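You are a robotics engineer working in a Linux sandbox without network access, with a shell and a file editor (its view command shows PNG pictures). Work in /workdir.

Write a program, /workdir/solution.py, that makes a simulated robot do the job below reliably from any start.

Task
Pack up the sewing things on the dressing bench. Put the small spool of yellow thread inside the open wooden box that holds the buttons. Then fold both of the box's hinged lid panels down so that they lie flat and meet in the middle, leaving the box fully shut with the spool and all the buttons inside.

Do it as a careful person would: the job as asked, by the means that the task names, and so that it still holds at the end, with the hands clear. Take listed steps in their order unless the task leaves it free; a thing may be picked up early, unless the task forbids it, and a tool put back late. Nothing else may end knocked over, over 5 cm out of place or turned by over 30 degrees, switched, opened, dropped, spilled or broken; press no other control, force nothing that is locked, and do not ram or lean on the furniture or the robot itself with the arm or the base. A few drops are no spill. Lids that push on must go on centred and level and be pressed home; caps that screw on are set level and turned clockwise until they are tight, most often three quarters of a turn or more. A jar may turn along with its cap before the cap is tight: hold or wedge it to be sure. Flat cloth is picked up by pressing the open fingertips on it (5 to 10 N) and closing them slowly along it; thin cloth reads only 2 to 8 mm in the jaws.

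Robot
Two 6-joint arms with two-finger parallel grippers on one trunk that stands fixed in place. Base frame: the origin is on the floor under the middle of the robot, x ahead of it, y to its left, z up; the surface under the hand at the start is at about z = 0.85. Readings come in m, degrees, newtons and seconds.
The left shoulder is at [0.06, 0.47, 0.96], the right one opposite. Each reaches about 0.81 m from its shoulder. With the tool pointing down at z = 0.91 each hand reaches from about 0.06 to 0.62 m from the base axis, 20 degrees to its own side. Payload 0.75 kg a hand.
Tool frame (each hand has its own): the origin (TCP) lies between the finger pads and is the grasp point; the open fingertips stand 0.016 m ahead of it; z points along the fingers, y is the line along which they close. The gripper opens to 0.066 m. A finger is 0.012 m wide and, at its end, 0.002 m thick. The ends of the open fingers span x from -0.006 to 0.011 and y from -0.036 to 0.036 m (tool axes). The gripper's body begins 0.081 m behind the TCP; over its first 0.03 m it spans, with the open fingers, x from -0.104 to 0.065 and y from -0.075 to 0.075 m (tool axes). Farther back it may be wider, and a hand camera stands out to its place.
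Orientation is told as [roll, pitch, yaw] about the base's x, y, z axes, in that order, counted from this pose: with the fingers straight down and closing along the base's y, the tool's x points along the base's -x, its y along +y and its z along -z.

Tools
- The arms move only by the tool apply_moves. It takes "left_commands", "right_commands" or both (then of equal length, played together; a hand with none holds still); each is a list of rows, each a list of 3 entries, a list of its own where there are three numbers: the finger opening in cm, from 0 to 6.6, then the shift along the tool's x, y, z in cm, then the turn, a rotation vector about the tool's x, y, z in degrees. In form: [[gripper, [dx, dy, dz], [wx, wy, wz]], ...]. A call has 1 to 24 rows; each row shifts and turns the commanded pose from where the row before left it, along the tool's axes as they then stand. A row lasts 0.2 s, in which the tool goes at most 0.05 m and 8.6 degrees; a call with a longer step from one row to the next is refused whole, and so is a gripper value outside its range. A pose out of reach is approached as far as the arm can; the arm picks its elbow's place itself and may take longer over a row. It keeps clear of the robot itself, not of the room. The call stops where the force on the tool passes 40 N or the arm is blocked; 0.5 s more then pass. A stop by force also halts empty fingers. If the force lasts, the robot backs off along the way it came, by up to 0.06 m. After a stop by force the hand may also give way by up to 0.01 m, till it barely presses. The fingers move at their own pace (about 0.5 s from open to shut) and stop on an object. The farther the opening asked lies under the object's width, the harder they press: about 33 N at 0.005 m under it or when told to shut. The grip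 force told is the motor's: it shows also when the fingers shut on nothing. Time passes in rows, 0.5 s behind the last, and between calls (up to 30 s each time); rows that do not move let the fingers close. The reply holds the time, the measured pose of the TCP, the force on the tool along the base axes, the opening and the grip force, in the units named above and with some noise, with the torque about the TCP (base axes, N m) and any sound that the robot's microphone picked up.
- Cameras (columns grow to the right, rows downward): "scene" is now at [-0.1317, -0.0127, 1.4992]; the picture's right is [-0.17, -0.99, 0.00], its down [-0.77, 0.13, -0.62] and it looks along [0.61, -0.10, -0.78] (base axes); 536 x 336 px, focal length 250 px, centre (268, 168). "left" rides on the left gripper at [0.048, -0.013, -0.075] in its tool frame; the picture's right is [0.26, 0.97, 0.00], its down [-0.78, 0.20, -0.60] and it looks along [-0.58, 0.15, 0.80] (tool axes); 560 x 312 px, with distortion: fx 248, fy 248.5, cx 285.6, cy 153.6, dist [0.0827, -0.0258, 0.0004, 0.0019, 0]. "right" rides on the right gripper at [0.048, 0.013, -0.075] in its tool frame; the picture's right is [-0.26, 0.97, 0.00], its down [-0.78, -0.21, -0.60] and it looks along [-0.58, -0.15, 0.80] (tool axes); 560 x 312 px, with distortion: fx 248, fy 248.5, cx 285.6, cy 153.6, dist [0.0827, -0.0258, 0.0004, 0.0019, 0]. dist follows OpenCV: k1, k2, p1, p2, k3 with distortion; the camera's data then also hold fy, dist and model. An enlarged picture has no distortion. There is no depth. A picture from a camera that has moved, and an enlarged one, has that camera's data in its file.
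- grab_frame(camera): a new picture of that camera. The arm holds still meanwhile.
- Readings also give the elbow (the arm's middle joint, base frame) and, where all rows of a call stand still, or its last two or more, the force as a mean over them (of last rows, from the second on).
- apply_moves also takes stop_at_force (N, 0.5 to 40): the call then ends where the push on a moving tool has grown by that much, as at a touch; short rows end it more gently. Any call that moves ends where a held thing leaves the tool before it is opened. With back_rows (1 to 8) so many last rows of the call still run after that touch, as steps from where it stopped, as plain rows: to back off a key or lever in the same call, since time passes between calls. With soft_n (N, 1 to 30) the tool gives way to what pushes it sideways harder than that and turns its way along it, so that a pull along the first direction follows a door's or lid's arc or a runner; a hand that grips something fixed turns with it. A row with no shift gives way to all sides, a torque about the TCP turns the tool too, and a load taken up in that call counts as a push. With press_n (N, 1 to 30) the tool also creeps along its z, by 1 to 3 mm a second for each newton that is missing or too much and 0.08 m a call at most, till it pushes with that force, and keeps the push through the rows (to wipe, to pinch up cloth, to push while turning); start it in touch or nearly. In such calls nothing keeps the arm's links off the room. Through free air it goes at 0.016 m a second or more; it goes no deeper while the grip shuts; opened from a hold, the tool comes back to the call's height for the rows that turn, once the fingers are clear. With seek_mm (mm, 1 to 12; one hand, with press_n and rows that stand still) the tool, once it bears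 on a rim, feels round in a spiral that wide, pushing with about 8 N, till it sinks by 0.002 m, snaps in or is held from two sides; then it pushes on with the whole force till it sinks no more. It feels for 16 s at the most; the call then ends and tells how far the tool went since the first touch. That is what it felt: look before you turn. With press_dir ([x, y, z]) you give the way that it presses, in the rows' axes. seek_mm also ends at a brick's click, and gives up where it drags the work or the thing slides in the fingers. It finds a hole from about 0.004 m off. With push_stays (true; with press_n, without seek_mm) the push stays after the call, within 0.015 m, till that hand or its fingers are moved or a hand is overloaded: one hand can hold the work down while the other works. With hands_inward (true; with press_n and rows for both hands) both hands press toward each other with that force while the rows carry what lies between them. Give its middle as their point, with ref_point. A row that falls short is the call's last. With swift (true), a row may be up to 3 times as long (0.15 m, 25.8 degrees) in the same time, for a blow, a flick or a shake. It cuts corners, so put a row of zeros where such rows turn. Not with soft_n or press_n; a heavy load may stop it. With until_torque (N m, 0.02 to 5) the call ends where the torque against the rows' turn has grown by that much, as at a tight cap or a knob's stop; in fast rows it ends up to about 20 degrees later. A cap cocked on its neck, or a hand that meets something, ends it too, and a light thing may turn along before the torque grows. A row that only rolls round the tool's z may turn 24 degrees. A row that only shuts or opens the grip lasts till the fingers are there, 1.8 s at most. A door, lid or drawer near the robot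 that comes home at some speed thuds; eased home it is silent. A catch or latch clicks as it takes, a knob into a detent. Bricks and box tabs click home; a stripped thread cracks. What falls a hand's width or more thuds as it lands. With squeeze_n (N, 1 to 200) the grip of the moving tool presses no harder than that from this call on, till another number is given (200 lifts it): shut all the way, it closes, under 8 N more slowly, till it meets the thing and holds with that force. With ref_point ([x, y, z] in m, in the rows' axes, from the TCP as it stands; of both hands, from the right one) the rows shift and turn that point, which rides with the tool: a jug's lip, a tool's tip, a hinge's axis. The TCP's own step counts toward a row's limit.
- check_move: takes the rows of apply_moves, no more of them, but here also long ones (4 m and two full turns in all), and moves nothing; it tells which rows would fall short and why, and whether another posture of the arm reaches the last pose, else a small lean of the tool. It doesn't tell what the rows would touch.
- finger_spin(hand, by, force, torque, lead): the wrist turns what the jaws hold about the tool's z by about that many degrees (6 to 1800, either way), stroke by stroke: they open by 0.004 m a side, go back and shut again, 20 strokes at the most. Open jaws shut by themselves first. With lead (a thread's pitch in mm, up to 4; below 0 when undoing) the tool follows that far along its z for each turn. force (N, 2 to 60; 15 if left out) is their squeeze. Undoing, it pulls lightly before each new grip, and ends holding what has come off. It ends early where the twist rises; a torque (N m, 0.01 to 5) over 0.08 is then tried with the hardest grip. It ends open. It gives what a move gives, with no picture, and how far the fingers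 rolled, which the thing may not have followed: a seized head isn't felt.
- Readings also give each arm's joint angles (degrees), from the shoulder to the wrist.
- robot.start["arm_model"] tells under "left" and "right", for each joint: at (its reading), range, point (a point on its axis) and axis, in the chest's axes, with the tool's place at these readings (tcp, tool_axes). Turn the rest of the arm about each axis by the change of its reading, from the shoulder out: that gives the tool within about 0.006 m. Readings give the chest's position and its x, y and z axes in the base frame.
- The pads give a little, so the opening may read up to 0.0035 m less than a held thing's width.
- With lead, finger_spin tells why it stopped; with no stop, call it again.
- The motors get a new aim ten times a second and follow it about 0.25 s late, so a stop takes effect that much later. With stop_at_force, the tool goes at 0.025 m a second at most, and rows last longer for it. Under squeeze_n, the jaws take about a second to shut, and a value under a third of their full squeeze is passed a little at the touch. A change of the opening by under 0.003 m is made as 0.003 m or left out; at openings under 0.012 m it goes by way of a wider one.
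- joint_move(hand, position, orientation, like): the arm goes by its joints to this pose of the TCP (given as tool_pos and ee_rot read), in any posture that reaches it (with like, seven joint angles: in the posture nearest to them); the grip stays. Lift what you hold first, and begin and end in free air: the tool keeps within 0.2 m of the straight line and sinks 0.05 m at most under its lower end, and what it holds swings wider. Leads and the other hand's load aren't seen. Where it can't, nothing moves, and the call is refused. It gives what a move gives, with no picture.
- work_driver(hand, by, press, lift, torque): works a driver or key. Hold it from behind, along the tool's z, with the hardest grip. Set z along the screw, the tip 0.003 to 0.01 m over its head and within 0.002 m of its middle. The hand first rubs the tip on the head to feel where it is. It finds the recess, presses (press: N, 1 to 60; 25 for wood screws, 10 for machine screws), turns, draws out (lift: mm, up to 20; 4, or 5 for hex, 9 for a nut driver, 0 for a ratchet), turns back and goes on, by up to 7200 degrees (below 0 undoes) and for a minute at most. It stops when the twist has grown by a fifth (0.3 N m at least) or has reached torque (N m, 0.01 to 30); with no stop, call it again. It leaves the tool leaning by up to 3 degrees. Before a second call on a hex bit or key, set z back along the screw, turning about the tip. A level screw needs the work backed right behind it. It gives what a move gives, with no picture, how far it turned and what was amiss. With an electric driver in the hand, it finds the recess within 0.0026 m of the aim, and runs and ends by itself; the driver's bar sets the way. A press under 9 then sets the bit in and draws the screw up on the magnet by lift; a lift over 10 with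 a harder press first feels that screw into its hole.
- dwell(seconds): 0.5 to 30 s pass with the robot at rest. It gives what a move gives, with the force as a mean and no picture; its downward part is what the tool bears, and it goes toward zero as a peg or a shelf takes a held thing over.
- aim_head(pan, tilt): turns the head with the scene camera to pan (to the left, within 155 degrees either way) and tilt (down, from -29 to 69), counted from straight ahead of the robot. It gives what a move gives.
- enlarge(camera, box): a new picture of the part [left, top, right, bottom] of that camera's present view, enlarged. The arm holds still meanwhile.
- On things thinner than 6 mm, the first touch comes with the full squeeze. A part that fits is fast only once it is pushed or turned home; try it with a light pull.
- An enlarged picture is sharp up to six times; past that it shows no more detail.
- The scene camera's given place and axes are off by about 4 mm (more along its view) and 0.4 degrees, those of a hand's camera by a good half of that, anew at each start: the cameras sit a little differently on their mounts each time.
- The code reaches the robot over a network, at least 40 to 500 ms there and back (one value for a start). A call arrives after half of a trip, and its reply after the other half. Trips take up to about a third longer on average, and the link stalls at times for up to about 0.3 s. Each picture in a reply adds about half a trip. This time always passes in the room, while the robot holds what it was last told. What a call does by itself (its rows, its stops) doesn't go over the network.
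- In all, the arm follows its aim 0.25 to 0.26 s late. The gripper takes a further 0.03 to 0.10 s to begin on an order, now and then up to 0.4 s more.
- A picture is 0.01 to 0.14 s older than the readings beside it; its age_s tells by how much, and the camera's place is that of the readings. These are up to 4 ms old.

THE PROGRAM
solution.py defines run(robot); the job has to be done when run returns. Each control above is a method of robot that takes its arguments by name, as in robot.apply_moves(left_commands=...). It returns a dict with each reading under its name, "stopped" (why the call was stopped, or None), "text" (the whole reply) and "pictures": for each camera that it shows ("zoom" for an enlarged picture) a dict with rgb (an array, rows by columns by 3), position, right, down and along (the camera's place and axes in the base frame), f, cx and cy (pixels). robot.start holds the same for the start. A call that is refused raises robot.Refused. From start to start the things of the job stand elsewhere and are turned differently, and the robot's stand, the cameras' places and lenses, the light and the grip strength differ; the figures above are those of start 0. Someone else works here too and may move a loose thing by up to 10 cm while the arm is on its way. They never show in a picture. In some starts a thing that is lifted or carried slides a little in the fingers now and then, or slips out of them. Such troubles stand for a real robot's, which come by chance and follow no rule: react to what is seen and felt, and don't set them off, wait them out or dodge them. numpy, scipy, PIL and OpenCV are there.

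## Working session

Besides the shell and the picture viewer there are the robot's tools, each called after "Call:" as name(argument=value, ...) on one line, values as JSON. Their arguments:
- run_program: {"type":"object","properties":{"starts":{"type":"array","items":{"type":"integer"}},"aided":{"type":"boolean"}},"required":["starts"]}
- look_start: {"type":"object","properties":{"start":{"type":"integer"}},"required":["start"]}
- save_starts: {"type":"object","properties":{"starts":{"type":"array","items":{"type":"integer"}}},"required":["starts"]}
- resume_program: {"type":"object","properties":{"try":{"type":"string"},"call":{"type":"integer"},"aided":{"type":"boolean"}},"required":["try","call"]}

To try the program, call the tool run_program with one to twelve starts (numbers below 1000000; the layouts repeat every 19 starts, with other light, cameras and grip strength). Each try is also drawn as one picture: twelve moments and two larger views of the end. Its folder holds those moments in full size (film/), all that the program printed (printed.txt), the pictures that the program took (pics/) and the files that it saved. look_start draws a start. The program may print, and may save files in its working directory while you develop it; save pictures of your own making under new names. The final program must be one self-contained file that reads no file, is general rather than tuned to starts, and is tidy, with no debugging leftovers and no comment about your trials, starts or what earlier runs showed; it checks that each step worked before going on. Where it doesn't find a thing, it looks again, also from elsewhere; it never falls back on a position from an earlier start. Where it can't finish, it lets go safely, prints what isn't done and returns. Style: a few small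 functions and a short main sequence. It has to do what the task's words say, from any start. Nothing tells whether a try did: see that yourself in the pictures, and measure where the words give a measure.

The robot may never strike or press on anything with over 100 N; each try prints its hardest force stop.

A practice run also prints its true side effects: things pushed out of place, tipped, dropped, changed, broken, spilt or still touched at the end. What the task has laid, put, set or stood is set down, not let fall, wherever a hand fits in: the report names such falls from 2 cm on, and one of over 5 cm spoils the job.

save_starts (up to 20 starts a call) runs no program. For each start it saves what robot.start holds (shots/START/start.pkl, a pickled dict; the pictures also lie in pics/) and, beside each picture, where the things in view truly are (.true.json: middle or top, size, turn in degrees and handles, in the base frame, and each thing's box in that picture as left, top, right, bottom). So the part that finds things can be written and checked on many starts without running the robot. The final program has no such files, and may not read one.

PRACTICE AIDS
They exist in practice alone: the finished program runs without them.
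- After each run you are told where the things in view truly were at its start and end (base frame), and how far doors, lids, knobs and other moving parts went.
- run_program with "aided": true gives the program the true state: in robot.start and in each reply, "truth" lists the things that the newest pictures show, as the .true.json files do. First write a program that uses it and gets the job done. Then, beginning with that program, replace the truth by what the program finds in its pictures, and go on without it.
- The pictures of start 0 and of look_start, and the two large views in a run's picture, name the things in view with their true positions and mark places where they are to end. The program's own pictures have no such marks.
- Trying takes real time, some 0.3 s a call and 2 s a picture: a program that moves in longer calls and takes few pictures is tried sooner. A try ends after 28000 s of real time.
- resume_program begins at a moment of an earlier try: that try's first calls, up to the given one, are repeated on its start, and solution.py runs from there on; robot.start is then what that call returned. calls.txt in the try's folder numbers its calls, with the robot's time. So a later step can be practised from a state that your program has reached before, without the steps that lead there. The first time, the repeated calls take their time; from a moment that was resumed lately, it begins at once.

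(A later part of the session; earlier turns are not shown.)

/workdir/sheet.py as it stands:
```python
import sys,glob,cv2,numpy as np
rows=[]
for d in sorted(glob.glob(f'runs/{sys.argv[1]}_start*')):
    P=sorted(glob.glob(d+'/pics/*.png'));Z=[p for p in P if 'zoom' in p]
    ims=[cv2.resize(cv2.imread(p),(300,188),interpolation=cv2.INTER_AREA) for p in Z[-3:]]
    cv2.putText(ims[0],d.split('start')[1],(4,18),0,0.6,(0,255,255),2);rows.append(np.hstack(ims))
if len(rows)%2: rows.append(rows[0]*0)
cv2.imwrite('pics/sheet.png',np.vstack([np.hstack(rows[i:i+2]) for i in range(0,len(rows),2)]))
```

View /workdir/pics/sheet.png

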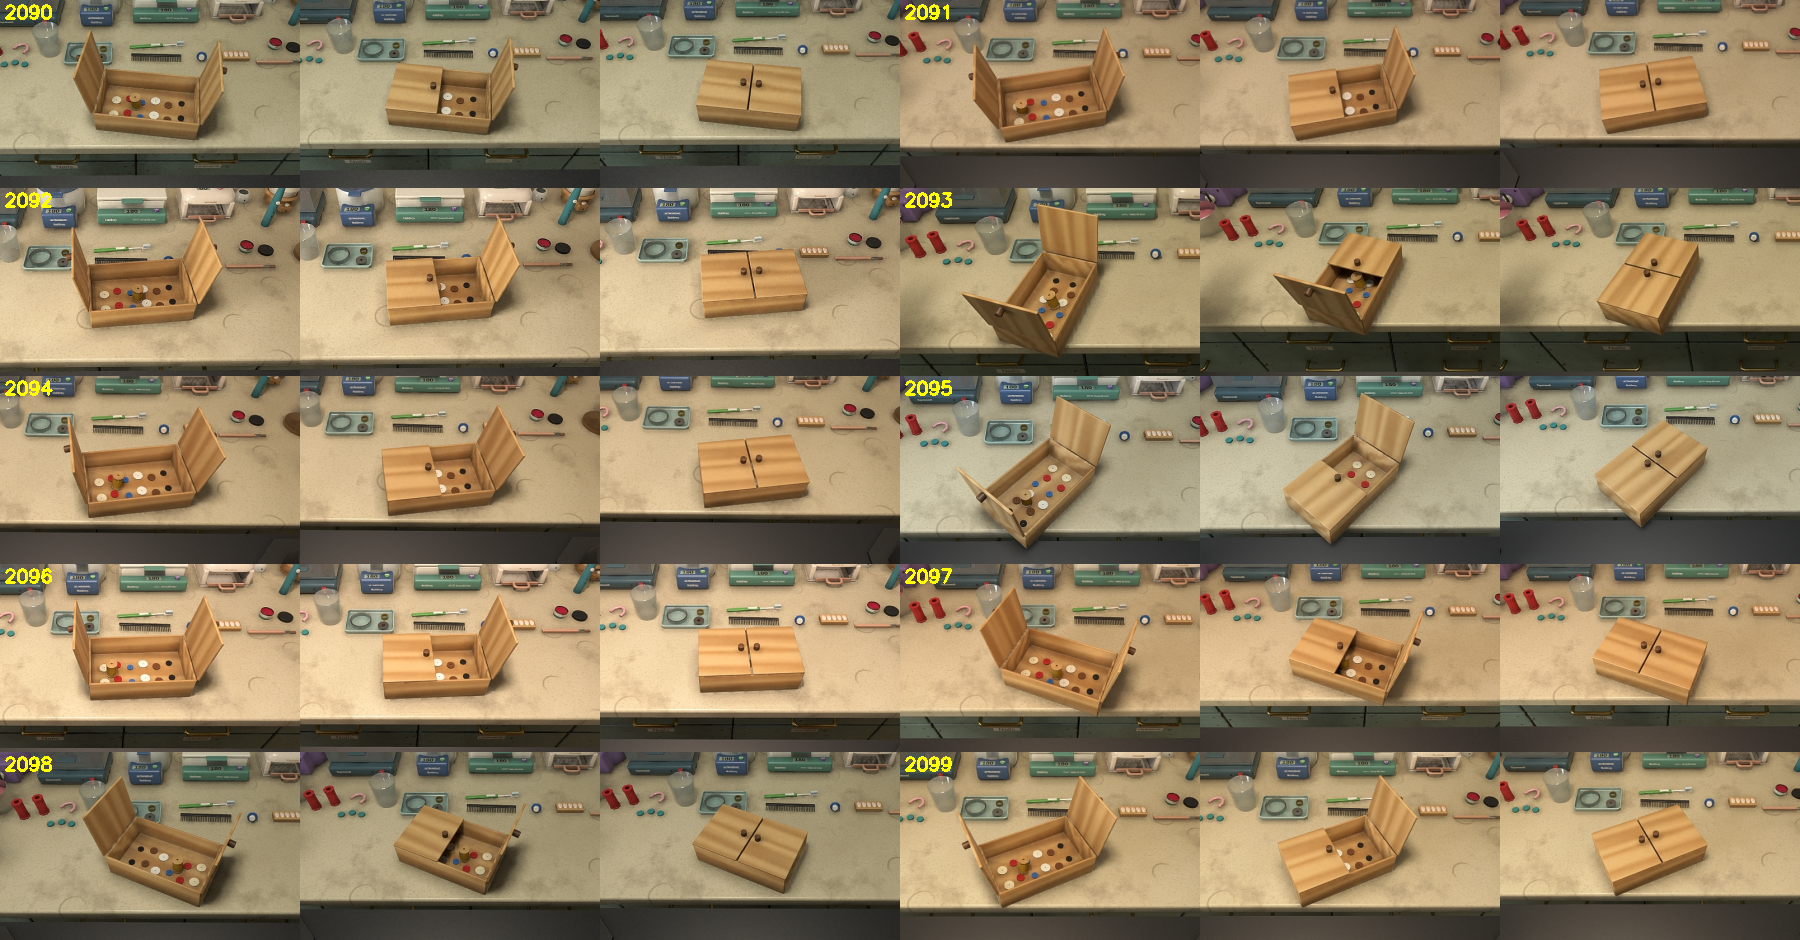

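Call:
run_program(starts=[38010,57011,76012,95013,114014,133015,152016,171017,190018,209003,228008,247006], aided=false)

```text
start 38010: the program ran to its end; ended at 141 s after 82 calls; force stops 0; side effects: none; picture: runs/020_start38010/film.png
truly, at the start (base frame, m): thread spool middle [0.366, -0.348, 0.872], turned -22.0 degrees; button box middle [0.342, -0.115, 0.885], turned 69.0 degrees; button box left lid middle [0.289, -0.25, 0.984], turned to 100.0 degrees (shut 0.0, open 100.0); button box right lid middle [0.395, 0.019, 0.984], turned to 100.0 degrees (shut 0.0, open 100.0); coat button middle [0.337, -0.21, 0.858], turned -111.0 degrees; coat button middle [0.341, -0.173, 0.858], turned -111.0 degrees; coat button middle [0.363, -0.143, 0.858], turned -111.0 degrees; coat button middle [0.317, -0.125, 0.858], turned -111.0 degrees; small heated roller middle [0.525, 0.5, 0.88], turned 180.0 degrees; cleaning tablet middle [0.49, 0.409, 0.853], turned 180.0 degrees; small heated roller middle [0.545, 0.445, 0.88], turned 180.0 degrees; coat button middle [0.367, -0.106, 0.858], turned -111.0 degrees; press-on nail middle [0.52, -0.299, 0.867], turned -90.0 degrees; press-on nail middle [0.52, -0.315, 0.867], turned -90.0 degrees; press-on nail middle [0.52, -0.283, 0.867], turned -90.0 degrees; press-on nail middle [0.52, -0.331, 0.867], turned -90.0 degrees
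truly, at the end (base frame, m): button box middle [0.342, -0.115, 0.885], turned 69.0 degrees; button box left lid middle [0.318, -0.175, 0.924], turned to -0.0 degrees (shut 0.0, open 100.0); button box right lid middle [0.366, -0.055, 0.924], turned to -0.0 degrees (shut 0.0, open 100.0); make-up mirror glass middle [0.545, -0.65, 1.035], turned to 0.0 degrees (shut 0.0, open 40.0); gel brush middle [0.495, -0.448, 0.855], turned -90.0 degrees; small heated roller middle [0.525, 0.5, 0.88], turned 180.0 degrees; cleaning tablet middle [0.49, 0.409, 0.853], turned 180.0 degrees; small heated roller middle [0.545, 0.445, 0.88], turned 180.0 degrees; cleaning tablet middle [0.498, 0.377, 0.853], turned 180.0 degrees; cleaning tablet middle [0.49, 0.345, 0.853], turned 180.0 degrees; press-on nail middle [0.52, -0.347, 0.867], turned -90.0 degrees; press-on nail middle [0.52, -0.331, 0.867], turned -90.0 degrees; press-on nail middle [0.52, -0.315, 0.867], turned -90.0 degrees; press-on nail stand middle [0.52, -0.315, 0.858], turned -90.0 degrees; press-on nail middle [0.52, -0.299, 0.867], turned -90.0 degrees; nail gel pot lid middle [0.565, -0.515, 0.854], turned 180.0 degrees
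truly, parts that move: button box left lid turns from 0 (shut) to 100 (open) degrees: 100 at the start, -0 to 100 on the way, -0 at the end; button box right lid turns from 0 (shut) to 100 (open) degrees: 100 at the start, -0 to 100 on the way, -0 at the end; make-up mirror glass turns from 0 (shut) to 40 (open) degrees: 0 at the start, 0 to 0 on the way, 0 at the end; teeth drawer slides from 0 (shut) to 380 (open) mm: 0 at the start, 0 to 0 on the way, 0 at the end
Done: the spool is in the box and both lids are shut.

start 57011: the program ran to its end; ended at 130 s after 85 calls; force stops 0; side effects: none; picture: runs/020_start57011/film.png
truly, at the start (base frame, m): thread spool middle [0.457, -0.327, 0.872], turned -78.0 degrees; button box middle [0.324, 0.09, 0.885], turned 173.0 degrees; button box left lid middle [0.468, 0.073, 0.984], turned to 100.0 degrees (shut 0.0, open 100.0); button box right lid middle [0.181, 0.107, 0.984], turned to 100.0 degrees (shut 0.0, open 100.0); coat button middle [0.274, 0.126, 0.858], turned -7.0 degrees; coat button middle [0.268, 0.076, 0.858], turned -7.0 degrees; coat button middle [0.309, 0.112, 0.858], turned -7.0 degrees; coat button middle [0.303, 0.062, 0.858], turned -7.0 degrees; coat button middle [0.345, 0.118, 0.858], turned -7.0 degrees; coat button middle [0.34, 0.068, 0.858], turned -7.0 degrees; coat button middle [0.38, 0.103, 0.858], turned -7.0 degrees; coat button middle [0.374, 0.054, 0.858], turned -7.0 degrees; coat button middle [0.417, 0.109, 0.858], turned -7.0 degrees; coat button middle [0.411, 0.059, 0.858], turned -7.0 degrees; soother middle [0.517, -0.158, 0.863], turned -110.0 degrees; brooch middle [0.513, 0.158, 0.858], turned 180.0 degrees
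truly, at the end (base frame, m): button box middle [0.324, 0.09, 0.885], turned 173.0 degrees; button box left lid middle [0.389, 0.082, 0.924], turned to -0.0 degrees (shut 0.0, open 100.0); button box right lid middle [0.26, 0.097, 0.924], turned to -0.0 degrees (shut 0.0, open 100.0); make-up mirror glass middle [0.545, -0.6, 1.035], turned to 0.0 degrees (shut 0.0, open 40.0); cleaning tablet middle [0.49, 0.459, 0.853], turned 180.0 degrees; cleaning tablet middle [0.498, 0.427, 0.853], turned 180.0 degrees; cleaning tablet middle [0.49, 0.395, 0.853], turned 180.0 degrees; small heated roller middle [0.525, 0.55, 0.88], turned 180.0 degrees; gel brush middle [0.495, -0.398, 0.855], turned -90.0 degrees; small heated roller middle [0.545, 0.495, 0.88], turned 180.0 degrees; make-up mirror button middle [0.509, -0.594, 0.869], slid to -0.0 (shut 0.0, open 0.003); lit make-up mirror middle [0.545, -0.6, 0.943], turned -100.0 degrees; soaking beaker middle [0.555, 0.325, 0.893], turned 180.0 degrees; nail gel pot lid middle [0.565, -0.465, 0.854], turned 180.0 degrees; press-on nail middle [0.52, -0.297, 0.867], turned -90.0 degrees; press-on nail middle [0.52, -0.281, 0.867], turned -90.0 degrees
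truly, parts that move: button box left lid turns from 0 (shut) to 100 (open) degrees: 100 at the start, -0 to 100 on the way, -0 at the end; button box right lid turns from 0 (shut) to 100 (open) degrees: 100 at the start, -0 to 100 on the way, -0 at the end; make-up mirror glass turns from 0 (shut) to 40 (open) degrees: 0 at the start, 0 to 0 on the way, 0 at the end; teeth drawer slides from 0 (shut) to 380 (open) mm: 0 at the start, 0 to 0 on the way, 0 at the end; ultrasonic cleaner start button slides from 0 (shut) to 3 (open) mm: -0 at the start, -0 to -0 on the way, -0 at the end; ultrasonic cleaner lid turns from 0 (shut) to 95 (open) degrees: -0 at the start, -0 to -0 on the way, -0 at the end; make-up mirror button slides from 0 (shut) to 3 (open) mm: -0 at the start, -0 to -0 on the way, -0 at the end
Done: the spool is in the box and both lids are shut.

start 76012: the program ran to its end; ended at 137 s after 80 calls; force stops 0; side effects: none; picture: runs/020_start76012/film.png
truly, at the start (base frame, m): thread spool middle [0.335, -0.392, 0.872], turned 19.0 degrees; button box middle [0.363, -0.096, 0.885], turned 85.0 degrees; button box left lid middle [0.349, -0.24, 0.984], turned to 100.0 degrees (shut 0.0, open 100.0); button box right lid middle [0.377, 0.048, 0.984], turned to 100.0 degrees (shut 0.0, open 100.0); coat button middle [0.335, -0.184, 0.858], turned -95.0 degrees; coat button middle [0.384, -0.189, 0.858], turned -95.0 degrees; coat button middle [0.378, -0.152, 0.858], turned -95.0 degrees; coat button middle [0.341, -0.112, 0.858], turned -95.0 degrees; coat button middle [0.391, -0.117, 0.858], turned -95.0 degrees; press-on nail middle [0.52, -0.283, 0.867], turned -90.0 degrees; press-on nail middle [0.52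, -0.299, 0.867], turned -90.0 degrees; press-on nail middle [0.52, -0.315, 0.867], turned -90.0 degrees; press-on nail middle [0.52, -0.331, 0.867], turned -90.0 degrees; soother middle [0.517, -0.208, 0.863], turned -110.0 degrees; press-on nail middle [0.52, -0.347, 0.867], turned -90.0 degrees; press-on nail stand middle [0.52, -0.315, 0.858], turned -90.0 degrees
truly, at the end (base frame, m): button box middle [0.363, -0.096, 0.885], turned 85.0 degrees; button box left lid middle [0.357, -0.161, 0.924], turned to -0.0 degrees (shut 0.0, open 100.0); button box right lid middle [0.369, -0.032, 0.924], turned to -0.0 degrees (shut 0.0, open 100.0); make-up mirror glass middle [0.545, -0.65, 1.035], turned to 0.0 degrees (shut 0.0, open 40.0); gel brush middle [0.495, -0.448, 0.855], turned -90.0 degrees; small heated roller middle [0.525, 0.5, 0.88], turned 180.0 degrees; cleaning tablet middle [0.49, 0.409, 0.853], turned 180.0 degrees; cleaning tablet middle [0.498, 0.377, 0.853], turned 180.0 degrees; small heated roller middle [0.545, 0.445, 0.88], turned 180.0 degrees; cleaning tablet middle [0.49, 0.345, 0.853], turned 180.0 degrees; press-on nail middle [0.52, -0.347, 0.867], turned -90.0 degrees; press-on nail middle [0.52, -0.331, 0.867], turned -90.0 degrees; press-on nail middle [0.52, -0.315, 0.867], turned -90.0 degrees; press-on nail stand middle [0.52, -0.315, 0.858], turned -90.0 degrees; press-on nail middle [0.52, -0.299, 0.867], turned -90.0 degrees; nail gel pot lid middle [0.565, -0.515, 0.854], turned 180.0 degrees
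truly, parts that move: button box left lid turns from 0 (shut) to 100 (open) degrees: 100 at the start, -0 to 100 on the way, -0 at the end; button box right lid turns from 0 (shut) to 100 (open) degrees: 100 at the start, -0 to 100 on the way, -0 at the end; make-up mirror glass turns from 0 (shut) to 40 (open) degrees: 0 at the start, 0 to 0 on the way, 0 at the end; teeth drawer slides from 0 (shut) to 380 (open) mm: 0 at the start, 0 to 0 on the way, 0 at the end
Done: the spool is in the box and both lids are shut.

start 95013: the program ran to its end; ended at 147 s after 80 calls; force stops 0; side effects: none; picture: runs/020_start95013/film.png
truly, at the start (base frame, m): thread spool middle [0.334, -0.36, 0.872], turned -144.0 degrees; button box middle [0.326, -0.086, 0.885], turned -83.0 degrees; button box left lid middle [0.309, 0.057, 0.984], turned to 100.0 degrees (shut 0.0, open 100.0); button box right lid middle [0.343, -0.23, 0.984], turned to 100.0 degrees (shut 0.0, open 100.0); coat button middle [0.317, -0.178, 0.858], turned 97.0 degrees; coat button middle [0.303, -0.143, 0.858], turned 97.0 degrees; coat button middle [0.366, -0.172, 0.858], turned 97.0 degrees; coat button middle [0.352, -0.137, 0.858], turned 97.0 degrees; coat button middle [0.308, -0.106, 0.858], turned 97.0 degrees; coat button middle [0.358, -0.1, 0.858], turned 97.0 degrees; coat button middle [0.294, -0.072, 0.858], turned 97.0 degrees; coat button middle [0.344, -0.066, 0.858], turned 97.0 degrees; coat button middle [0.3, -0.035, 0.858], turned 97.0 degrees; coat button middle [0.349, -0.029, 0.858], turned 97.0 degrees; soother middle [0.517, -0.208, 0.863], turned -110.0 degrees; coat button middle [0.335, 0.006, 0.858], turned 97.0 degrees
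truly, at the end (base frame, m): thread spool middle [0.332, -0.079, 0.881], turned -132.0 degrees; button box middle [0.326, -0.086, 0.885], turned -83.0 degrees; button box left lid middle [0.318, -0.022, 0.924], turned to -0.0 degrees (shut 0.0, open 100.0); button box right lid middle [0.334, -0.151, 0.924], turned to -0.0 degrees (shut 0.0, open 100.0); make-up mirror glass middle [0.545, -0.65, 1.035], turned to 0.0 degrees (shut 0.0, open 40.0); small heated roller middle [0.525, 0.5, 0.88], turned 180.0 degrees; cleaning tablet middle [0.49, 0.409, 0.853], turned 180.0 degrees; gel brush middle [0.495, -0.448, 0.855], turned -90.0 degrees; small heated roller middle [0.545, 0.445, 0.88], turned 180.0 degrees; cleaning tablet middle [0.498, 0.377, 0.853], turned 180.0 degrees; cleaning tablet middle [0.49, 0.345, 0.853], turned 180.0 degrees; press-on nail middle [0.52, -0.347, 0.867], turned -90.0 degrees; press-on nail middle [0.52, -0.331, 0.867], turned -90.0 degrees; press-on nail middle [0.52, -0.315, 0.867], turned -90.0 degrees; press-on nail stand middle [0.52, -0.315, 0.858], turned -90.0 degrees; press-on nail middle [0.52, -0.299, 0.867], turned -90.0 degrees
truly, parts that move: button box left lid turns from 0 (shut) to 100 (open) degrees: 100 at the start, -0 to 100 on the way, -0 at the end; button box right lid turns from 0 (shut) to 100 (open) degrees: 100 at the start, -0 to 100 on the way, -0 at the end; make-up mirror glass turns from 0 (shut) to 40 (open) degrees: 0 at the start, 0 to 0 on the way, 0 at the end; teeth drawer slides from 0 (shut) to 380 (open) mm: 0 at the start, 0 to 0 on the way, 0 at the end
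Done: the spool is in the box and both lids are shut.

start 114014: the program ran to its end; ended at 182 s after 131 calls; force stops 0; side effects: none; picture: runs/020_start114014/film.png
truly, at the start (base frame, m): thread spool middle [0.39, -0.257, 0.872], turned 172.0 degrees; button box middle [0.36, 0.192, 0.885], turned -147.0 degrees; button box left lid middle [0.482, 0.27, 0.984], turned to 100.0 degrees (shut 0.0, open 100.0); button box right lid middle [0.238, 0.114, 0.984], turned to 100.0 degrees (shut 0.0, open 100.0); coat button middle [0.42, 0.266, 0.858], turned 33.0 degrees; coat button middle [0.395, 0.238, 0.858], turned 33.0 degrees; coat button middle [0.359, 0.227, 0.858], turned 32.0 degrees; coat button middle [0.447, 0.223, 0.858], turned 33.0 degrees; coat button middle [0.386, 0.185, 0.858], turned 33.0 degrees; coat button middle [0.422, 0.196, 0.858], turned 33.0 degrees; make-up mirror glass middle [0.595, -0.5, 1.035], turned to 0.0 degrees (shut 0.0, open 40.0); trinket dish middle [0.585, 0.3, 0.857], turned -90.0 degrees; soaking beaker middle [0.605, 0.425, 0.893], turned -180.0 degrees; cleaning tablet middle [0.54, 0.495, 0.853], turned -180.0 degrees; make-up mirror button middle [0.56, -0.494, 0.869], slid to -0.0 (shut 0.0, open 0.003); cleaning tablet middle [0.548, 0.527, 0.853], turned -180.0 degrees
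truly, at the end (base frame, m): thread spool middle [0.416, 0.212, 0.88], turned -81.0 degrees; button box middle [0.36, 0.192, 0.885], turned -148.0 degrees; button box left lid middle [0.415, 0.227, 0.924], turned to -0.0 degrees (shut 0.0, open 100.0); button box right lid middle [0.306, 0.157, 0.924], turned to -0.0 degrees (shut 0.0, open 100.0); make-up mirror glass middle [0.595, -0.5, 1.035], turned to 0.0 degrees (shut 0.0, open 40.0); coat button middle [0.42, 0.265, 0.858], turned 32.0 degrees; coat button middle [0.359, 0.227, 0.858], turned 32.0 degrees; coat button middle [0.395, 0.238, 0.858], turned 32.0 degrees; cleaning tablet middle [0.54, 0.495, 0.853], turned -180.0 degrees; cleaning tablet middle [0.548, 0.527, 0.853], turned -180.0 degrees; cleaning tablet middle [0.54, 0.559, 0.853], turned -180.0 degrees; make-up mirror button middle [0.56, -0.494, 0.869], slid to -0.0 (shut 0.0, open 0.003); coat button middle [0.447, 0.223, 0.858], turned 32.0 degrees; soaking beaker middle [0.605, 0.425, 0.893], turned -180.0 degrees; coat button middle [0.386, 0.185, 0.858], turned 32.0 degrees; lit make-up mirror middle [0.595, -0.5, 0.943], turned -100.0 degrees
truly, parts that move: button box left lid turns from 0 (shut) to 100 (open) degrees: 100 at the start, -0 to 100 on the way, -0 at the end; button box right lid turns from 0 (shut) to 100 (open) degrees: 100 at the start, 0 to 100 on the way, -0 at the end; make-up mirror glass turns from 0 (shut) to 40 (open) degrees: 0 at the start, 0 to 0 on the way, 0 at the end; make-up mirror button slides from 0 (shut) to 3 (open) mm: -0 at the start, -0 to -0 on the way, -0 at the end; teeth drawer slides from 0 (shut) to 380 (open) mm: 0 at the start, 0 to 0 on the way, 0 at the end; soaps drawer slides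 from 0 (shut) to 380 (open) mm: 0 at the start, 0 to 0 on the way, 0 at the end; make-up drawer slides from 0 (shut) to 380 (open) mm: 0 at the start, 0 to 0 on the way, 0 at the end; ultrasonic cleaner start button slides from 0 (shut) to 3 (open) mm: -0 at the start, -0 to -0 on the way, -0 at the end
Starting over: the spool is not where it was seen.
Done: the spool is in the box and both lids are shut.

start 133015: the program ran to its end; ended at 128 s after 90 calls; force stops 0; side effects: none; picture: runs/020_start133015/film.png
truly, at the start (base frame, m): thread spool middle [0.444, -0.14, 0.872], turned 31.0 degrees; button box middle [0.344, 0.099, 0.885], turned 4.0 degrees; button box left lid middle [0.2, 0.09, 0.984], turned to 100.0 degrees (shut 0.0, open 100.0); button box right lid middle [0.488, 0.108, 0.984], turned to 100.0 degrees (shut 0.0, open 100.0); coat button middle [0.288, 0.125, 0.858], turned -176.0 degrees; coat button middle [0.325, 0.118, 0.858], turned -176.0 degrees; coat button middle [0.328, 0.068, 0.858], turned -176.0 degrees; coat button middle [0.291, 0.075, 0.858], turned -176.0 degrees; coat button middle [0.36, 0.13, 0.858], turned -176.0 degrees; coat button middle [0.363, 0.08, 0.858], turned -176.0 degrees; coat button middle [0.397, 0.122, 0.858], turned -176.0 degrees; coat button middle [0.4, 0.072, 0.858], turned -176.0 degrees; coat button middle [0.432, 0.135, 0.858], turned -176.0 degrees; coat button middle [0.435, 0.085, 0.858], turned -176.0 degrees; comb middle [0.57, -0.015, 0.852], turned -92.0 degrees; soother middle [0.567, -0.158, 0.863], turned -110.0 degrees
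truly, at the end (base frame, m): thread spool middle [0.345, 0.101, 0.88], turned 51.0 degrees; button box middle [0.344, 0.099, 0.885], turned 4.0 degrees; button box left lid middle [0.28, 0.094, 0.924], turned to -0.0 degrees (shut 0.0, open 100.0); button box right lid middle [0.409, 0.103, 0.924], turned to -0.0 degrees (shut 0.0, open 100.0); make-up mirror glass middle [0.595, -0.6, 1.035], turned to 0.0 degrees (shut 0.0, open 40.0); cleaning tablet middle [0.54, 0.459, 0.853], turned 180.0 degrees; cleaning tablet middle [0.54, 0.395, 0.853], turned 180.0 degrees; cleaning tablet middle [0.548, 0.427, 0.853], turned 180.0 degrees; small heated roller middle [0.575, 0.55, 0.88], turned 180.0 degrees; gel brush middle [0.545, -0.398, 0.855], turned -90.0 degrees; small heated roller middle [0.595, 0.495, 0.88], turned 180.0 degrees; make-up mirror button middle [0.559, -0.594, 0.869], slid to -0.0 (shut 0.0, open 0.003); soaking beaker middle [0.605, 0.325, 0.893], turned 180.0 degrees; lit make-up mirror middle [0.595, -0.6, 0.943], turned -100.0 degrees; press-on nail middle [0.57, -0.297, 0.867], turned -90.0 degrees; mouth guard middle [0.618, 0.418, 0.855], turned -120.0 degrees
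truly, parts that move: button box left lid turns from 0 (shut) to 100 (open) degrees: 100 at the start, -0 to 100 on the way, -0 at the end; button box right lid turns from 0 (shut) to 100 (open) degrees: 100 at the start, 0 to 100 on the way, -0 at the end; make-up mirror glass turns from 0 (shut) to 40 (open) degrees: 0 at the start, 0 to 0 on the way, 0 at the end; teeth drawer slides from 0 (shut) to 380 (open) mm: 0 at the start, 0 to 0 on the way, 0 at the end; ultrasonic cleaner start button slides from 0 (shut) to 3 (open) mm: -0 at the start, -0 to -0 on the way, -0 at the end; make-up mirror button slides from 0 (shut) to 3 (open) mm: -0 at the start, -0 to -0 on the way, -0 at the end
Done: the spool is in the box and both lids are shut.

start 152016: the program ran to its end; ended at 120 s after 84 calls; force stops 0; side effects: none; picture: runs/020_start152016/film.png
truly, at the start (base frame, m): thread spool middle [0.3, -0.347, 0.872], turned -159.0 degrees; button box middle [0.335, -0.111, 0.885], turned -81.0 degrees; button box left lid middle [0.312, 0.032, 0.984], turned to 100.0 degrees (shut 0.0, open 100.0); button box right lid middle [0.358, -0.254, 0.984], turned to 100.0 degrees (shut 0.0, open 100.0); coat button middle [0.33, -0.203, 0.858], turned 99.0 degrees; coat button middle [0.379, -0.195, 0.858], turned 99.0 degrees; coat button middle [0.314, -0.169, 0.858], turned 99.0 degrees; coat button middle [0.363, -0.161, 0.858], turned 99.0 degrees; coat button middle [0.367, -0.124, 0.858], turned 99.0 degrees; coat button middle [0.302, -0.098, 0.858], turned 99.0 degrees; soother middle [0.517, -0.258, 0.863], turned -110.0 degrees; coat button middle [0.352, -0.09, 0.858], turned 99.0 degrees; press-on nail middle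 [0.52, -0.333, 0.867], turned -90.0 degrees; press-on nail middle [0.52, -0.349, 0.867], turned -90.0 degrees; press-on nail middle [0.52, -0.365, 0.867], turned -90.0 degrees; press-on nail middle [0.52, -0.381, 0.867], turned -90.0 degrees
truly, at the end (base frame, m): button box middle [0.335, -0.111, 0.885], turned -81.0 degrees; button box left lid middle [0.324, -0.047, 0.924], turned to -0.0 degrees (shut 0.0, open 100.0); button box right lid middle [0.345, -0.175, 0.924], turned to -0.0 degrees (shut 0.0, open 100.0); gel brush middle [0.495, -0.498, 0.855], turned -90.0 degrees; small heated roller middle [0.525, 0.45, 0.88], turned 180.0 degrees; make-up mirror glass middle [0.545, -0.7, 1.035], turned to 0.0 degrees (shut 0.0, open 40.0); press-on nail middle [0.52, -0.397, 0.867], turned -90.0 degrees; cleaning tablet middle [0.49, 0.359, 0.853], turned 180.0 degrees; press-on nail middle [0.52, -0.381, 0.867], turned -90.0 degrees; small heated roller middle [0.545, 0.395, 0.88], turned 180.0 degrees; press-on nail middle [0.52, -0.365, 0.867], turned -90.0 degrees; press-on nail middle [0.52, -0.349, 0.867], turned -90.0 degrees; press-on nail stand middle [0.52, -0.365, 0.858], turned -90.0 degrees; cleaning tablet middle [0.498, 0.327, 0.853], turned 180.0 degrees; press-on nail middle [0.52, -0.333, 0.867], turned -90.0 degrees; cleaning tablet middle [0.49, 0.295, 0.853], turned 180.0 degrees
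truly, parts that move: button box left lid turns from 0 (shut) to 100 (open) degrees: 100 at the start, -0 to 100 on the way, -0 at the end; button box right lid turns from 0 (shut) to 100 (open) degrees: 100 at the start, -0 to 100 on the way, -0 at the end; make-up mirror glass turns from 0 (shut) to 40 (open) degrees: 0 at the start, 0 to 0 on the way, 0 at the end; teeth drawer slides from 0 (shut) to 380 (open) mm: 0 at the start, 0 to 0 on the way, 0 at the end; straightener jaw turns from 0 (shut) to 11 (open) degrees: 11 at the start, 11 to 11 on the way, 11 at the end
Done: the spool is in the box and both lids are shut.

start 171017: the program ran to its end; ended at 132 s after 83 calls; force stops 0; side effects: none; picture: runs/020_start171017/film.png
truly, at the start (base frame, m): thread spool middle [0.362, -0.276, 0.872], turned -59.0 degrees; button box middle [0.298, 0.039, 0.885], turned 102.0 degrees; button box left lid middle [0.328, -0.102, 0.984], turned to 100.0 degrees (shut 0.0, open 100.0); button box right lid middle [0.268, 0.18, 0.984], turned to 100.0 degrees (shut 0.0, open 100.0); coat button middle [0.267, 0.088, 0.858], turned -78.0 degrees; coat button middle [0.25, 0.121, 0.858], turned -78.0 degrees; coat button middle [0.299, 0.131, 0.858], turned -78.0 degrees; coat button middle [0.316, 0.098, 0.858], turned -78.0 degrees; coat button middle [0.265, 0.05, 0.858], turned -78.0 degrees; coat button middle [0.314, 0.061, 0.858], turned -78.0 degrees; coat button middle [0.282, 0.017, 0.858], turned -78.0 degrees; coat button middle [0.331, 0.028, 0.858], turned -78.0 degrees; coat button middle [0.28, -0.02, 0.858], turned -78.0 degrees; coat button middle [0.329, -0.01, 0.858], turned -78.0 degrees; coat button middle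 [0.297, -0.053, 0.858], turned -78.0 degrees; coat button middle [0.346, -0.043, 0.858], turned -78.0 degrees
truly, at the end (base frame, m): thread spool middle [0.297, 0.046, 0.88], turned 13.0 degrees; button box middle [0.298, 0.039, 0.885], turned 102.0 degrees; button box left lid middle [0.311, -0.024, 0.924], turned to -0.0 degrees (shut 0.0, open 100.0); button box right lid middle [0.285, 0.102, 0.924], turned to -0.0 degrees (shut 0.0, open 100.0); make-up mirror glass middle [0.545, -0.65, 1.035], turned to 0.0 degrees (shut 0.0, open 40.0); small heated roller middle [0.525, 0.5, 0.88], turned 180.0 degrees; gel brush middle [0.495, -0.448, 0.855], turned -90.0 degrees; cleaning tablet middle [0.49, 0.409, 0.853], turned -180.0 degrees; small heated roller middle [0.545, 0.445, 0.88], turned 180.0 degrees; cleaning tablet middle [0.498, 0.377, 0.853], turned -180.0 degrees; cleaning tablet middle [0.49, 0.345, 0.853], turned -180.0 degrees; press-on nail middle [0.52, -0.347, 0.867], turned -90.0 degrees; press-on nail middle [0.52, -0.331, 0.867], turned -90.0 degrees; press-on nail middle [0.52, -0.315, 0.867], turned -90.0 degrees; press-on nail stand middle [0.52, -0.315, 0.858], turned -90.0 degrees; press-on nail middle [0.52, -0.299, 0.867], turned -90.0 degrees
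truly, parts that move: button box left lid turns from 0 (shut) to 100 (open) degrees: 100 at the start, -0 to 100 on the way, -0 at the end; button box right lid turns from 0 (shut) to 100 (open) degrees: 100 at the start, -0 to 100 on the way, -0 at the end; make-up mirror glass turns from 0 (shut) to 40 (open) degrees: 0 at the start, 0 to 0 on the way, 0 at the end; teeth drawer slides from 0 (shut) to 380 (open) mm: 0 at the start, 0 to 0 on the way, 0 at the end
Done: the spool is in the box and both lids are shut.

start 190018: the program ran to its end; ended at 119 s after 78 calls; force stops 0; side effects: none; picture: runs/020_start190018/film.png
truly, at the start (base frame, m): thread spool middle [0.352, -0.362, 0.872], turned 159.0 degrees; button box middle [0.353, -0.039, 0.885], turned 26.0 degrees; button box left lid middle [0.223, -0.102, 0.984], turned to 100.0 degrees (shut 0.0, open 100.0); button box right lid middle [0.483, 0.024, 0.984], turned to 100.0 degrees (shut 0.0, open 100.0); coat button middle [0.356, -0.004, 0.858], turned -154.0 degrees; coat button middle [0.291, -0.036, 0.858], turned -154.0 degrees; coat button middle [0.285, -0.105, 0.858], turned -154.0 degrees; coat button middle [0.328, -0.029, 0.858], turned -154.0 degrees; coat button middle [0.393, 0.002, 0.858], turned -154.0 degrees; coat button middle [0.313, -0.081, 0.858], turned -154.0 degrees; coat button middle [0.421, 0.027, 0.858], turned -154.0 degrees; coat button middle [0.378, -0.049, 0.858], turned -154.0 degrees; coat button middle [0.35, -0.074, 0.858], turned -154.0 degrees; coat button middle [0.415, -0.043, 0.858], turned -154.0 degrees; coat button middle [0.443, -0.018, 0.858], turned -154.0 degrees; soother middle [0.567, -0.208, 0.863],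 turned -110.0 degrees
truly, at the end (base frame, m): button box middle [0.353, -0.039, 0.885], turned 26.0 degrees; button box left lid middle [0.295, -0.067, 0.924], turned to -0.0 degrees (shut 0.0, open 100.0); button box right lid middle [0.411, -0.011, 0.924], turned to -0.0 degrees (shut 0.0, open 100.0); make-up mirror glass middle [0.595, -0.65, 1.035], turned to 0.0 degrees (shut 0.0, open 40.0); gel brush middle [0.545, -0.448, 0.855], turned -90.0 degrees; cleaning tablet middle [0.54, 0.409, 0.853], turned 180.0 degrees; small heated roller middle [0.575, 0.5, 0.88], turned 180.0 degrees; cleaning tablet middle [0.548, 0.377, 0.853], turned 180.0 degrees; cleaning tablet middle [0.54, 0.345, 0.853], turned 180.0 degrees; small heated roller middle [0.595, 0.445, 0.88], turned 180.0 degrees; press-on nail middle [0.57, -0.347, 0.867], turned -90.0 degrees; press-on nail middle [0.57, -0.331, 0.867], turned -90.0 degrees; press-on nail middle [0.57, -0.315, 0.867], turned -90.0 degrees; press-on nail stand middle [0.57, -0.315, 0.858], turned -90.0 degrees; press-on nail middle [0.57, -0.299, 0.867], turned -90.0 degrees; press-on nail middle [0.57, -0.283, 0.867], turned -90.0 degrees
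truly, parts that move: button box left lid turns from 0 (shut) to 100 (open) degrees: 100 at the start, -0 to 100 on the way, -0 at the end; button box right lid turns from 0 (shut) to 100 (open) degrees: 100 at the start, -0 to 100 on the way, -0 at the end; make-up mirror glass turns from 0 (shut) to 40 (open) degrees: 0 at the start, 0 to 0 on the way, 0 at the end; teeth drawer slides from 0 (shut) to 380 (open) mm: 0 at the start, 0 to 0 on the way, 0 at the end; ultrasonic cleaner start button slides from 0 (shut) to 3 (open) mm: -0 at the start, -0 to -0 on the way, -0 at the end
Done: the spool is in the box and both lids are shut.

start 209003: the program ran to its end; ended at 201 s after 124 calls; force stops 0; side effects: none; picture: runs/020_start209003/film.png
truly, at the start (base frame, m): thread spool middle [0.409, -0.287, 0.872], turned 140.0 degrees; button box middle [0.411, 0.175, 0.885], turned 162.0 degrees; button box left lid middle [0.548, 0.13, 0.984], turned to 100.0 degrees (shut 0.0, open 100.0); button box right lid middle [0.274, 0.22, 0.984], turned to 100.0 degrees (shut 0.0, open 100.0); coat button middle [0.332, 0.222, 0.858], turned -18.0 degrees; coat button middle [0.369, 0.22, 0.858], turned -18.0 degrees; coat button middle [0.316, 0.174, 0.858], turned -18.0 degrees; coat button middle [0.353, 0.173, 0.858], turned -18.0 degrees; coat button middle [0.4, 0.2, 0.858], turned -18.0 degrees; coat button middle [0.385, 0.152, 0.858], turned -18.0 degrees; coat button middle [0.437, 0.198, 0.858], turned -18.0 degrees; coat button middle [0.422, 0.15, 0.858], turned -18.0 degrees; coat button middle [0.469, 0.177, 0.858], turned -18.0 degrees; coat button middle [0.453, 0.13, 0.858], turned -18.0 degrees; coat button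 middle [0.506, 0.176, 0.858], turned -18.0 degrees; make-up mirror glass middle [0.645, -0.55, 1.035], turned to 0.0 degrees (shut 0.0, open 40.0)
truly, at the end (base frame, m): thread spool middle [0.427, 0.174, 0.88], turned 114.0 degrees; button box middle [0.411, 0.175, 0.885], turned 162.0 degrees; button box left lid middle [0.473, 0.155, 0.924], turned to -0.0 degrees (shut 0.0, open 100.0); button box right lid middle [0.35, 0.195, 0.924], turned to -0.0 degrees (shut 0.0, open 100.0); make-up mirror glass middle [0.645, -0.55, 1.035], turned to 0.0 degrees (shut 0.0, open 40.0); coat button middle [0.4, 0.199, 0.858], turned -18.0 degrees; cleaning tablet middle [0.59, 0.445, 0.853], turned -180.0 degrees; cleaning tablet middle [0.59, 0.509, 0.853], turned -180.0 degrees; coat button middle [0.438, 0.198, 0.858], turned -18.0 degrees; cleaning tablet middle [0.598, 0.477, 0.853], turned -180.0 degrees; make-up mirror button middle [0.61, -0.544, 0.869], slid to -0.0 (shut 0.0, open 0.003); coat button middle [0.385, 0.152, 0.858], turned -18.0 degrees
truly, parts that move: button box left lid turns from 0 (shut) to 100 (open) degrees: 100 at the start, -0 to 100 on the way, -0 at the end; button box right lid turns from 0 (shut) to 100 (open) degrees: 100 at the start, -0 to 100 on the way, -0 at the end; make-up mirror glass turns from 0 (shut) to 40 (open) degrees: 0 at the start, 0 to 0 on the way, 0 at the end; make-up mirror button slides from 0 (shut) to 3 (open) mm: -0 at the start, -0 to -0 on the way, -0 at the end; teeth drawer slides from 0 (shut) to 380 (open) mm: 0 at the start, 0 to 0 on the way, 0 at the end; ultrasonic cleaner start button slides from 0 (shut) to 3 (open) mm: -0 at the start, -0 to -0 on the way, -0 at the end; ultrasonic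 cleaner lid turns from 0 (shut) to 95 (open) degrees: -0 at the start, -0 to -0 on the way, -0 at the end
Starting over: the spool is not where it was seen.
Done: the spool is in the box and both lids are shut.

start 228008: the program ran to its end; ended at 171 s after 102 calls; force stops 0; side effects: none; picture: runs/020_start228008/film.png
truly, at the start (base frame, m): thread spool middle [0.297, -0.17, 0.872], turned 56.0 degrees; button box middle [0.334, 0.05, 0.885], turned -114.0 degrees; button box left lid middle [0.393, 0.182, 0.984], turned to 100.0 degrees (shut 0.0, open 100.0); button box right lid middle [0.275, -0.082, 0.984], turned to 100.0 degrees (shut 0.0, open 100.0); coat button middle [0.279, -0.024, 0.858], turned 66.0 degrees; coat button middle [0.325, -0.044, 0.858], turned 66.0 degrees; coat button middle [0.343, 0.144, 0.858], turned 66.0 degrees; coat button middle [0.33, -0.007, 0.858], turned 66.0 degrees; coat button middle [0.285, 0.013, 0.858], turned 66.0 degrees; coat button middle [0.338, 0.107, 0.858], turned 66.0 degrees; coat button middle [0.389, 0.124, 0.858], turned 66.0 degrees; coat button middle [0.314, 0.079, 0.858], turned 66.0 degrees; coat button middle [0.308, 0.042, 0.858], turned 66.0 degrees; coat button middle [0.354, 0.021, 0.858], turned 66.0 degrees; coat button middle [0.383, 0.087, 0.858], turned 66.0 degrees; coat button middle [0.36, 0.058, 0.858], turned 66.0 degrees
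truly, at the end (base frame, m): button box middle [0.334, 0.05, 0.885], turned -114.0 degrees; button box left lid middle [0.361, 0.109, 0.924], turned to -0.0 degrees (shut 0.0, open 100.0); button box right lid middle [0.308, -0.009, 0.924], turned to -0.0 degrees (shut 0.0, open 100.0); make-up mirror glass middle [0.545, -0.65, 1.035], turned to 0.0 degrees (shut 0.0, open 40.0); gel brush middle [0.495, -0.448, 0.855], turned -90.0 degrees; small heated roller middle [0.525, 0.5, 0.88], turned 180.0 degrees; cleaning tablet middle [0.49, 0.409, 0.853], turned -180.0 degrees; small heated roller middle [0.545, 0.445, 0.88], turned 180.0 degrees; cleaning tablet middle [0.498, 0.377, 0.853], turned -180.0 degrees; cleaning tablet middle [0.49, 0.345, 0.853], turned -180.0 degrees; press-on nail middle [0.52, -0.347, 0.867], turned -90.0 degrees; press-on nail middle [0.52, -0.331, 0.867], turned -90.0 degrees; press-on nail middle [0.52, -0.315, 0.867], turned -90.0 degrees; press-on nail stand middle [0.52, -0.315, 0.858], turned -90.0 degrees; press-on nail middle [0.52, -0.299, 0.867], turned -90.0 degrees; nail gel pot lid middle [0.565, -0.515, 0.854], turned -180.0 degrees
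truly, parts that move: button box left lid turns from 0 (shut) to 100 (open) degrees: 100 at the start, -0 to 100 on the way, -0 at the end; button box right lid turns from 0 (shut) to 100 (open) degrees: 100 at the start, -0 to 100 on the way, -0 at the end; make-up mirror glass turns from 0 (shut) to 40 (open) degrees: 0 at the start, 0 to 0 on the way, 0 at the end; teeth drawer slides from 0 (shut) to 380 (open) mm: 0 at the start, 0 to 0 on the way, 0 at the end
Starting over: the spool is not where it was seen.
Starting over: the spool is not where it was seen.
Done: the spool is in the box and both lids are shut.

start 247006: the program ran to its end; ended at 165 s after 112 calls; force stops 0; side effects: none; picture: runs/020_start247006/film.png
truly, at the start (base frame, m): thread spool middle [0.342, -0.251, 0.872], turned -26.0 degrees; button box middle [0.385, -0.081, 0.885], turned 93.0 degrees; button box left lid middle [0.392, -0.225, 0.984], turned to 100.0 degrees (shut 0.0, open 100.0); button box right lid middle [0.378, 0.063, 0.984], turned to 100.0 degrees (shut 0.0, open 100.0); coat button middle [0.369, -0.172, 0.858], turned -87.0 degrees; coat button middle [0.357, -0.136, 0.858], turned -87.0 degrees; coat button middle [0.366, -0.1, 0.858], turned -87.0 degrees; coat button middle [0.407, -0.134, 0.858], turned -87.0 degrees; coat button middle [0.419, -0.17, 0.858], turned -87.0 degrees; coat button middle [0.354, -0.064, 0.858], turned -87.0 degrees; coat button middle [0.416, -0.098, 0.858], turned -87.0 degrees; coat button middle [0.363, -0.028, 0.858], turned -87.0 degrees; coat button middle [0.413, -0.026, 0.858], turned -87.0 degrees; coat button middle [0.351, 0.008, 0.858], turned -87.0 degrees; coat button middle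 [0.401, 0.01, 0.858], turned -87.0 degrees; small heated roller middle [0.575, 0.45, 0.88], turned 180.0 degrees
truly, at the end (base frame, m): thread spool middle [0.395, -0.086, 0.88], turned -90.0 degrees; button box middle [0.385, -0.081, 0.885], turned 93.0 degrees; button box left lid middle [0.388, -0.145, 0.924], turned to -0.0 degrees (shut 0.0, open 100.0); button box right lid middle [0.382, -0.016, 0.924], turned to -0.0 degrees (shut 0.0, open 100.0); gel brush middle [0.545, -0.498, 0.855], turned -90.0 degrees; small heated roller middle [0.575, 0.45, 0.88], turned 180.0 degrees; make-up mirror glass middle [0.595, -0.7, 1.035], turned to 0.0 degrees (shut 0.0, open 40.0); press-on nail middle [0.57, -0.397, 0.867], turned -90.0 degrees; press-on nail middle [0.57, -0.381, 0.867], turned -90.0 degrees; cleaning tablet middle [0.54, 0.359, 0.853], turned -180.0 degrees; press-on nail middle [0.57, -0.365, 0.867], turned -90.0 degrees; press-on nail middle [0.57, -0.349, 0.867], turned -90.0 degrees; press-on nail stand middle [0.57, -0.365, 0.858], turned -90.0 degrees; small heated roller middle [0.595, 0.395, 0.88], turned 180.0 degrees; press-on nail middle [0.57, -0.333, 0.867], turned -90.0 degrees; cleaning tablet middle [0.548, 0.327, 0.853], turned -180.0 degrees
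truly, parts that move: button box left lid turns from 0 (shut) to 100 (open) degrees: 100 at the start, -0 to 100 on the way, -0 at the end; button box right lid turns from 0 (shut) to 100 (open) degrees: 100 at the start, -0 to 100 on the way, -0 at the end; make-up mirror glass turns from 0 (shut) to 40 (open) degrees: 0 at the start, 0 to 0 on the way, 0 at the end; teeth drawer slides from 0 (shut) to 380 (open) mm: 0 at the start, 0 to 0 on the way, 0 at the end; straightener jaw turns from 0 (shut) to 11 (open) degrees: 11 at the start, 11 to 11 on the way, 11 at the end
Done: the spool is in the box and both lids are shut.
```

```bash
cd /workdir && python3 sheet.py 020; for d in runs/020*; do echo $d $(cat $d/printed.txt | tr '\n' ' ' | cut -c1-200); done
```

```text
runs/020_start114014 Starting over: the spool is not where it was seen. Done: the spool is in the box and both lids are shut.
runs/020_start133015 Done: the spool is in the box and both lids are shut.
runs/020_start152016 Done: the spool is in the box and both lids are shut.
runs/020_start171017 Done: the spool is in the box and both lids are shut.
runs/020_start190018 Done: the spool is in the box and both lids are shut.
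runs/020_start209003 Starting over: the spool is not where it was seen. Done: the spool is in the box and both lids are shut.
runs/020_start228008 Starting over: the spool is not where it was seen. Starting over: the spool is not where it was seen. Done: the spool is in the box and both lids are shut.
runs/020_start247006 Done: the spool is in the box and both lids are shut.
runs/020_start38010 Done: the spool is in the box and both lids are shut.
runs/020_start57011 Done: the spool is in the box and both lids are shut.
runs/020_start76012 Done: the spool is in the box and both lids are shut.
runs/020_start95013 Done: the spool is in the box and both lids are shut.
```

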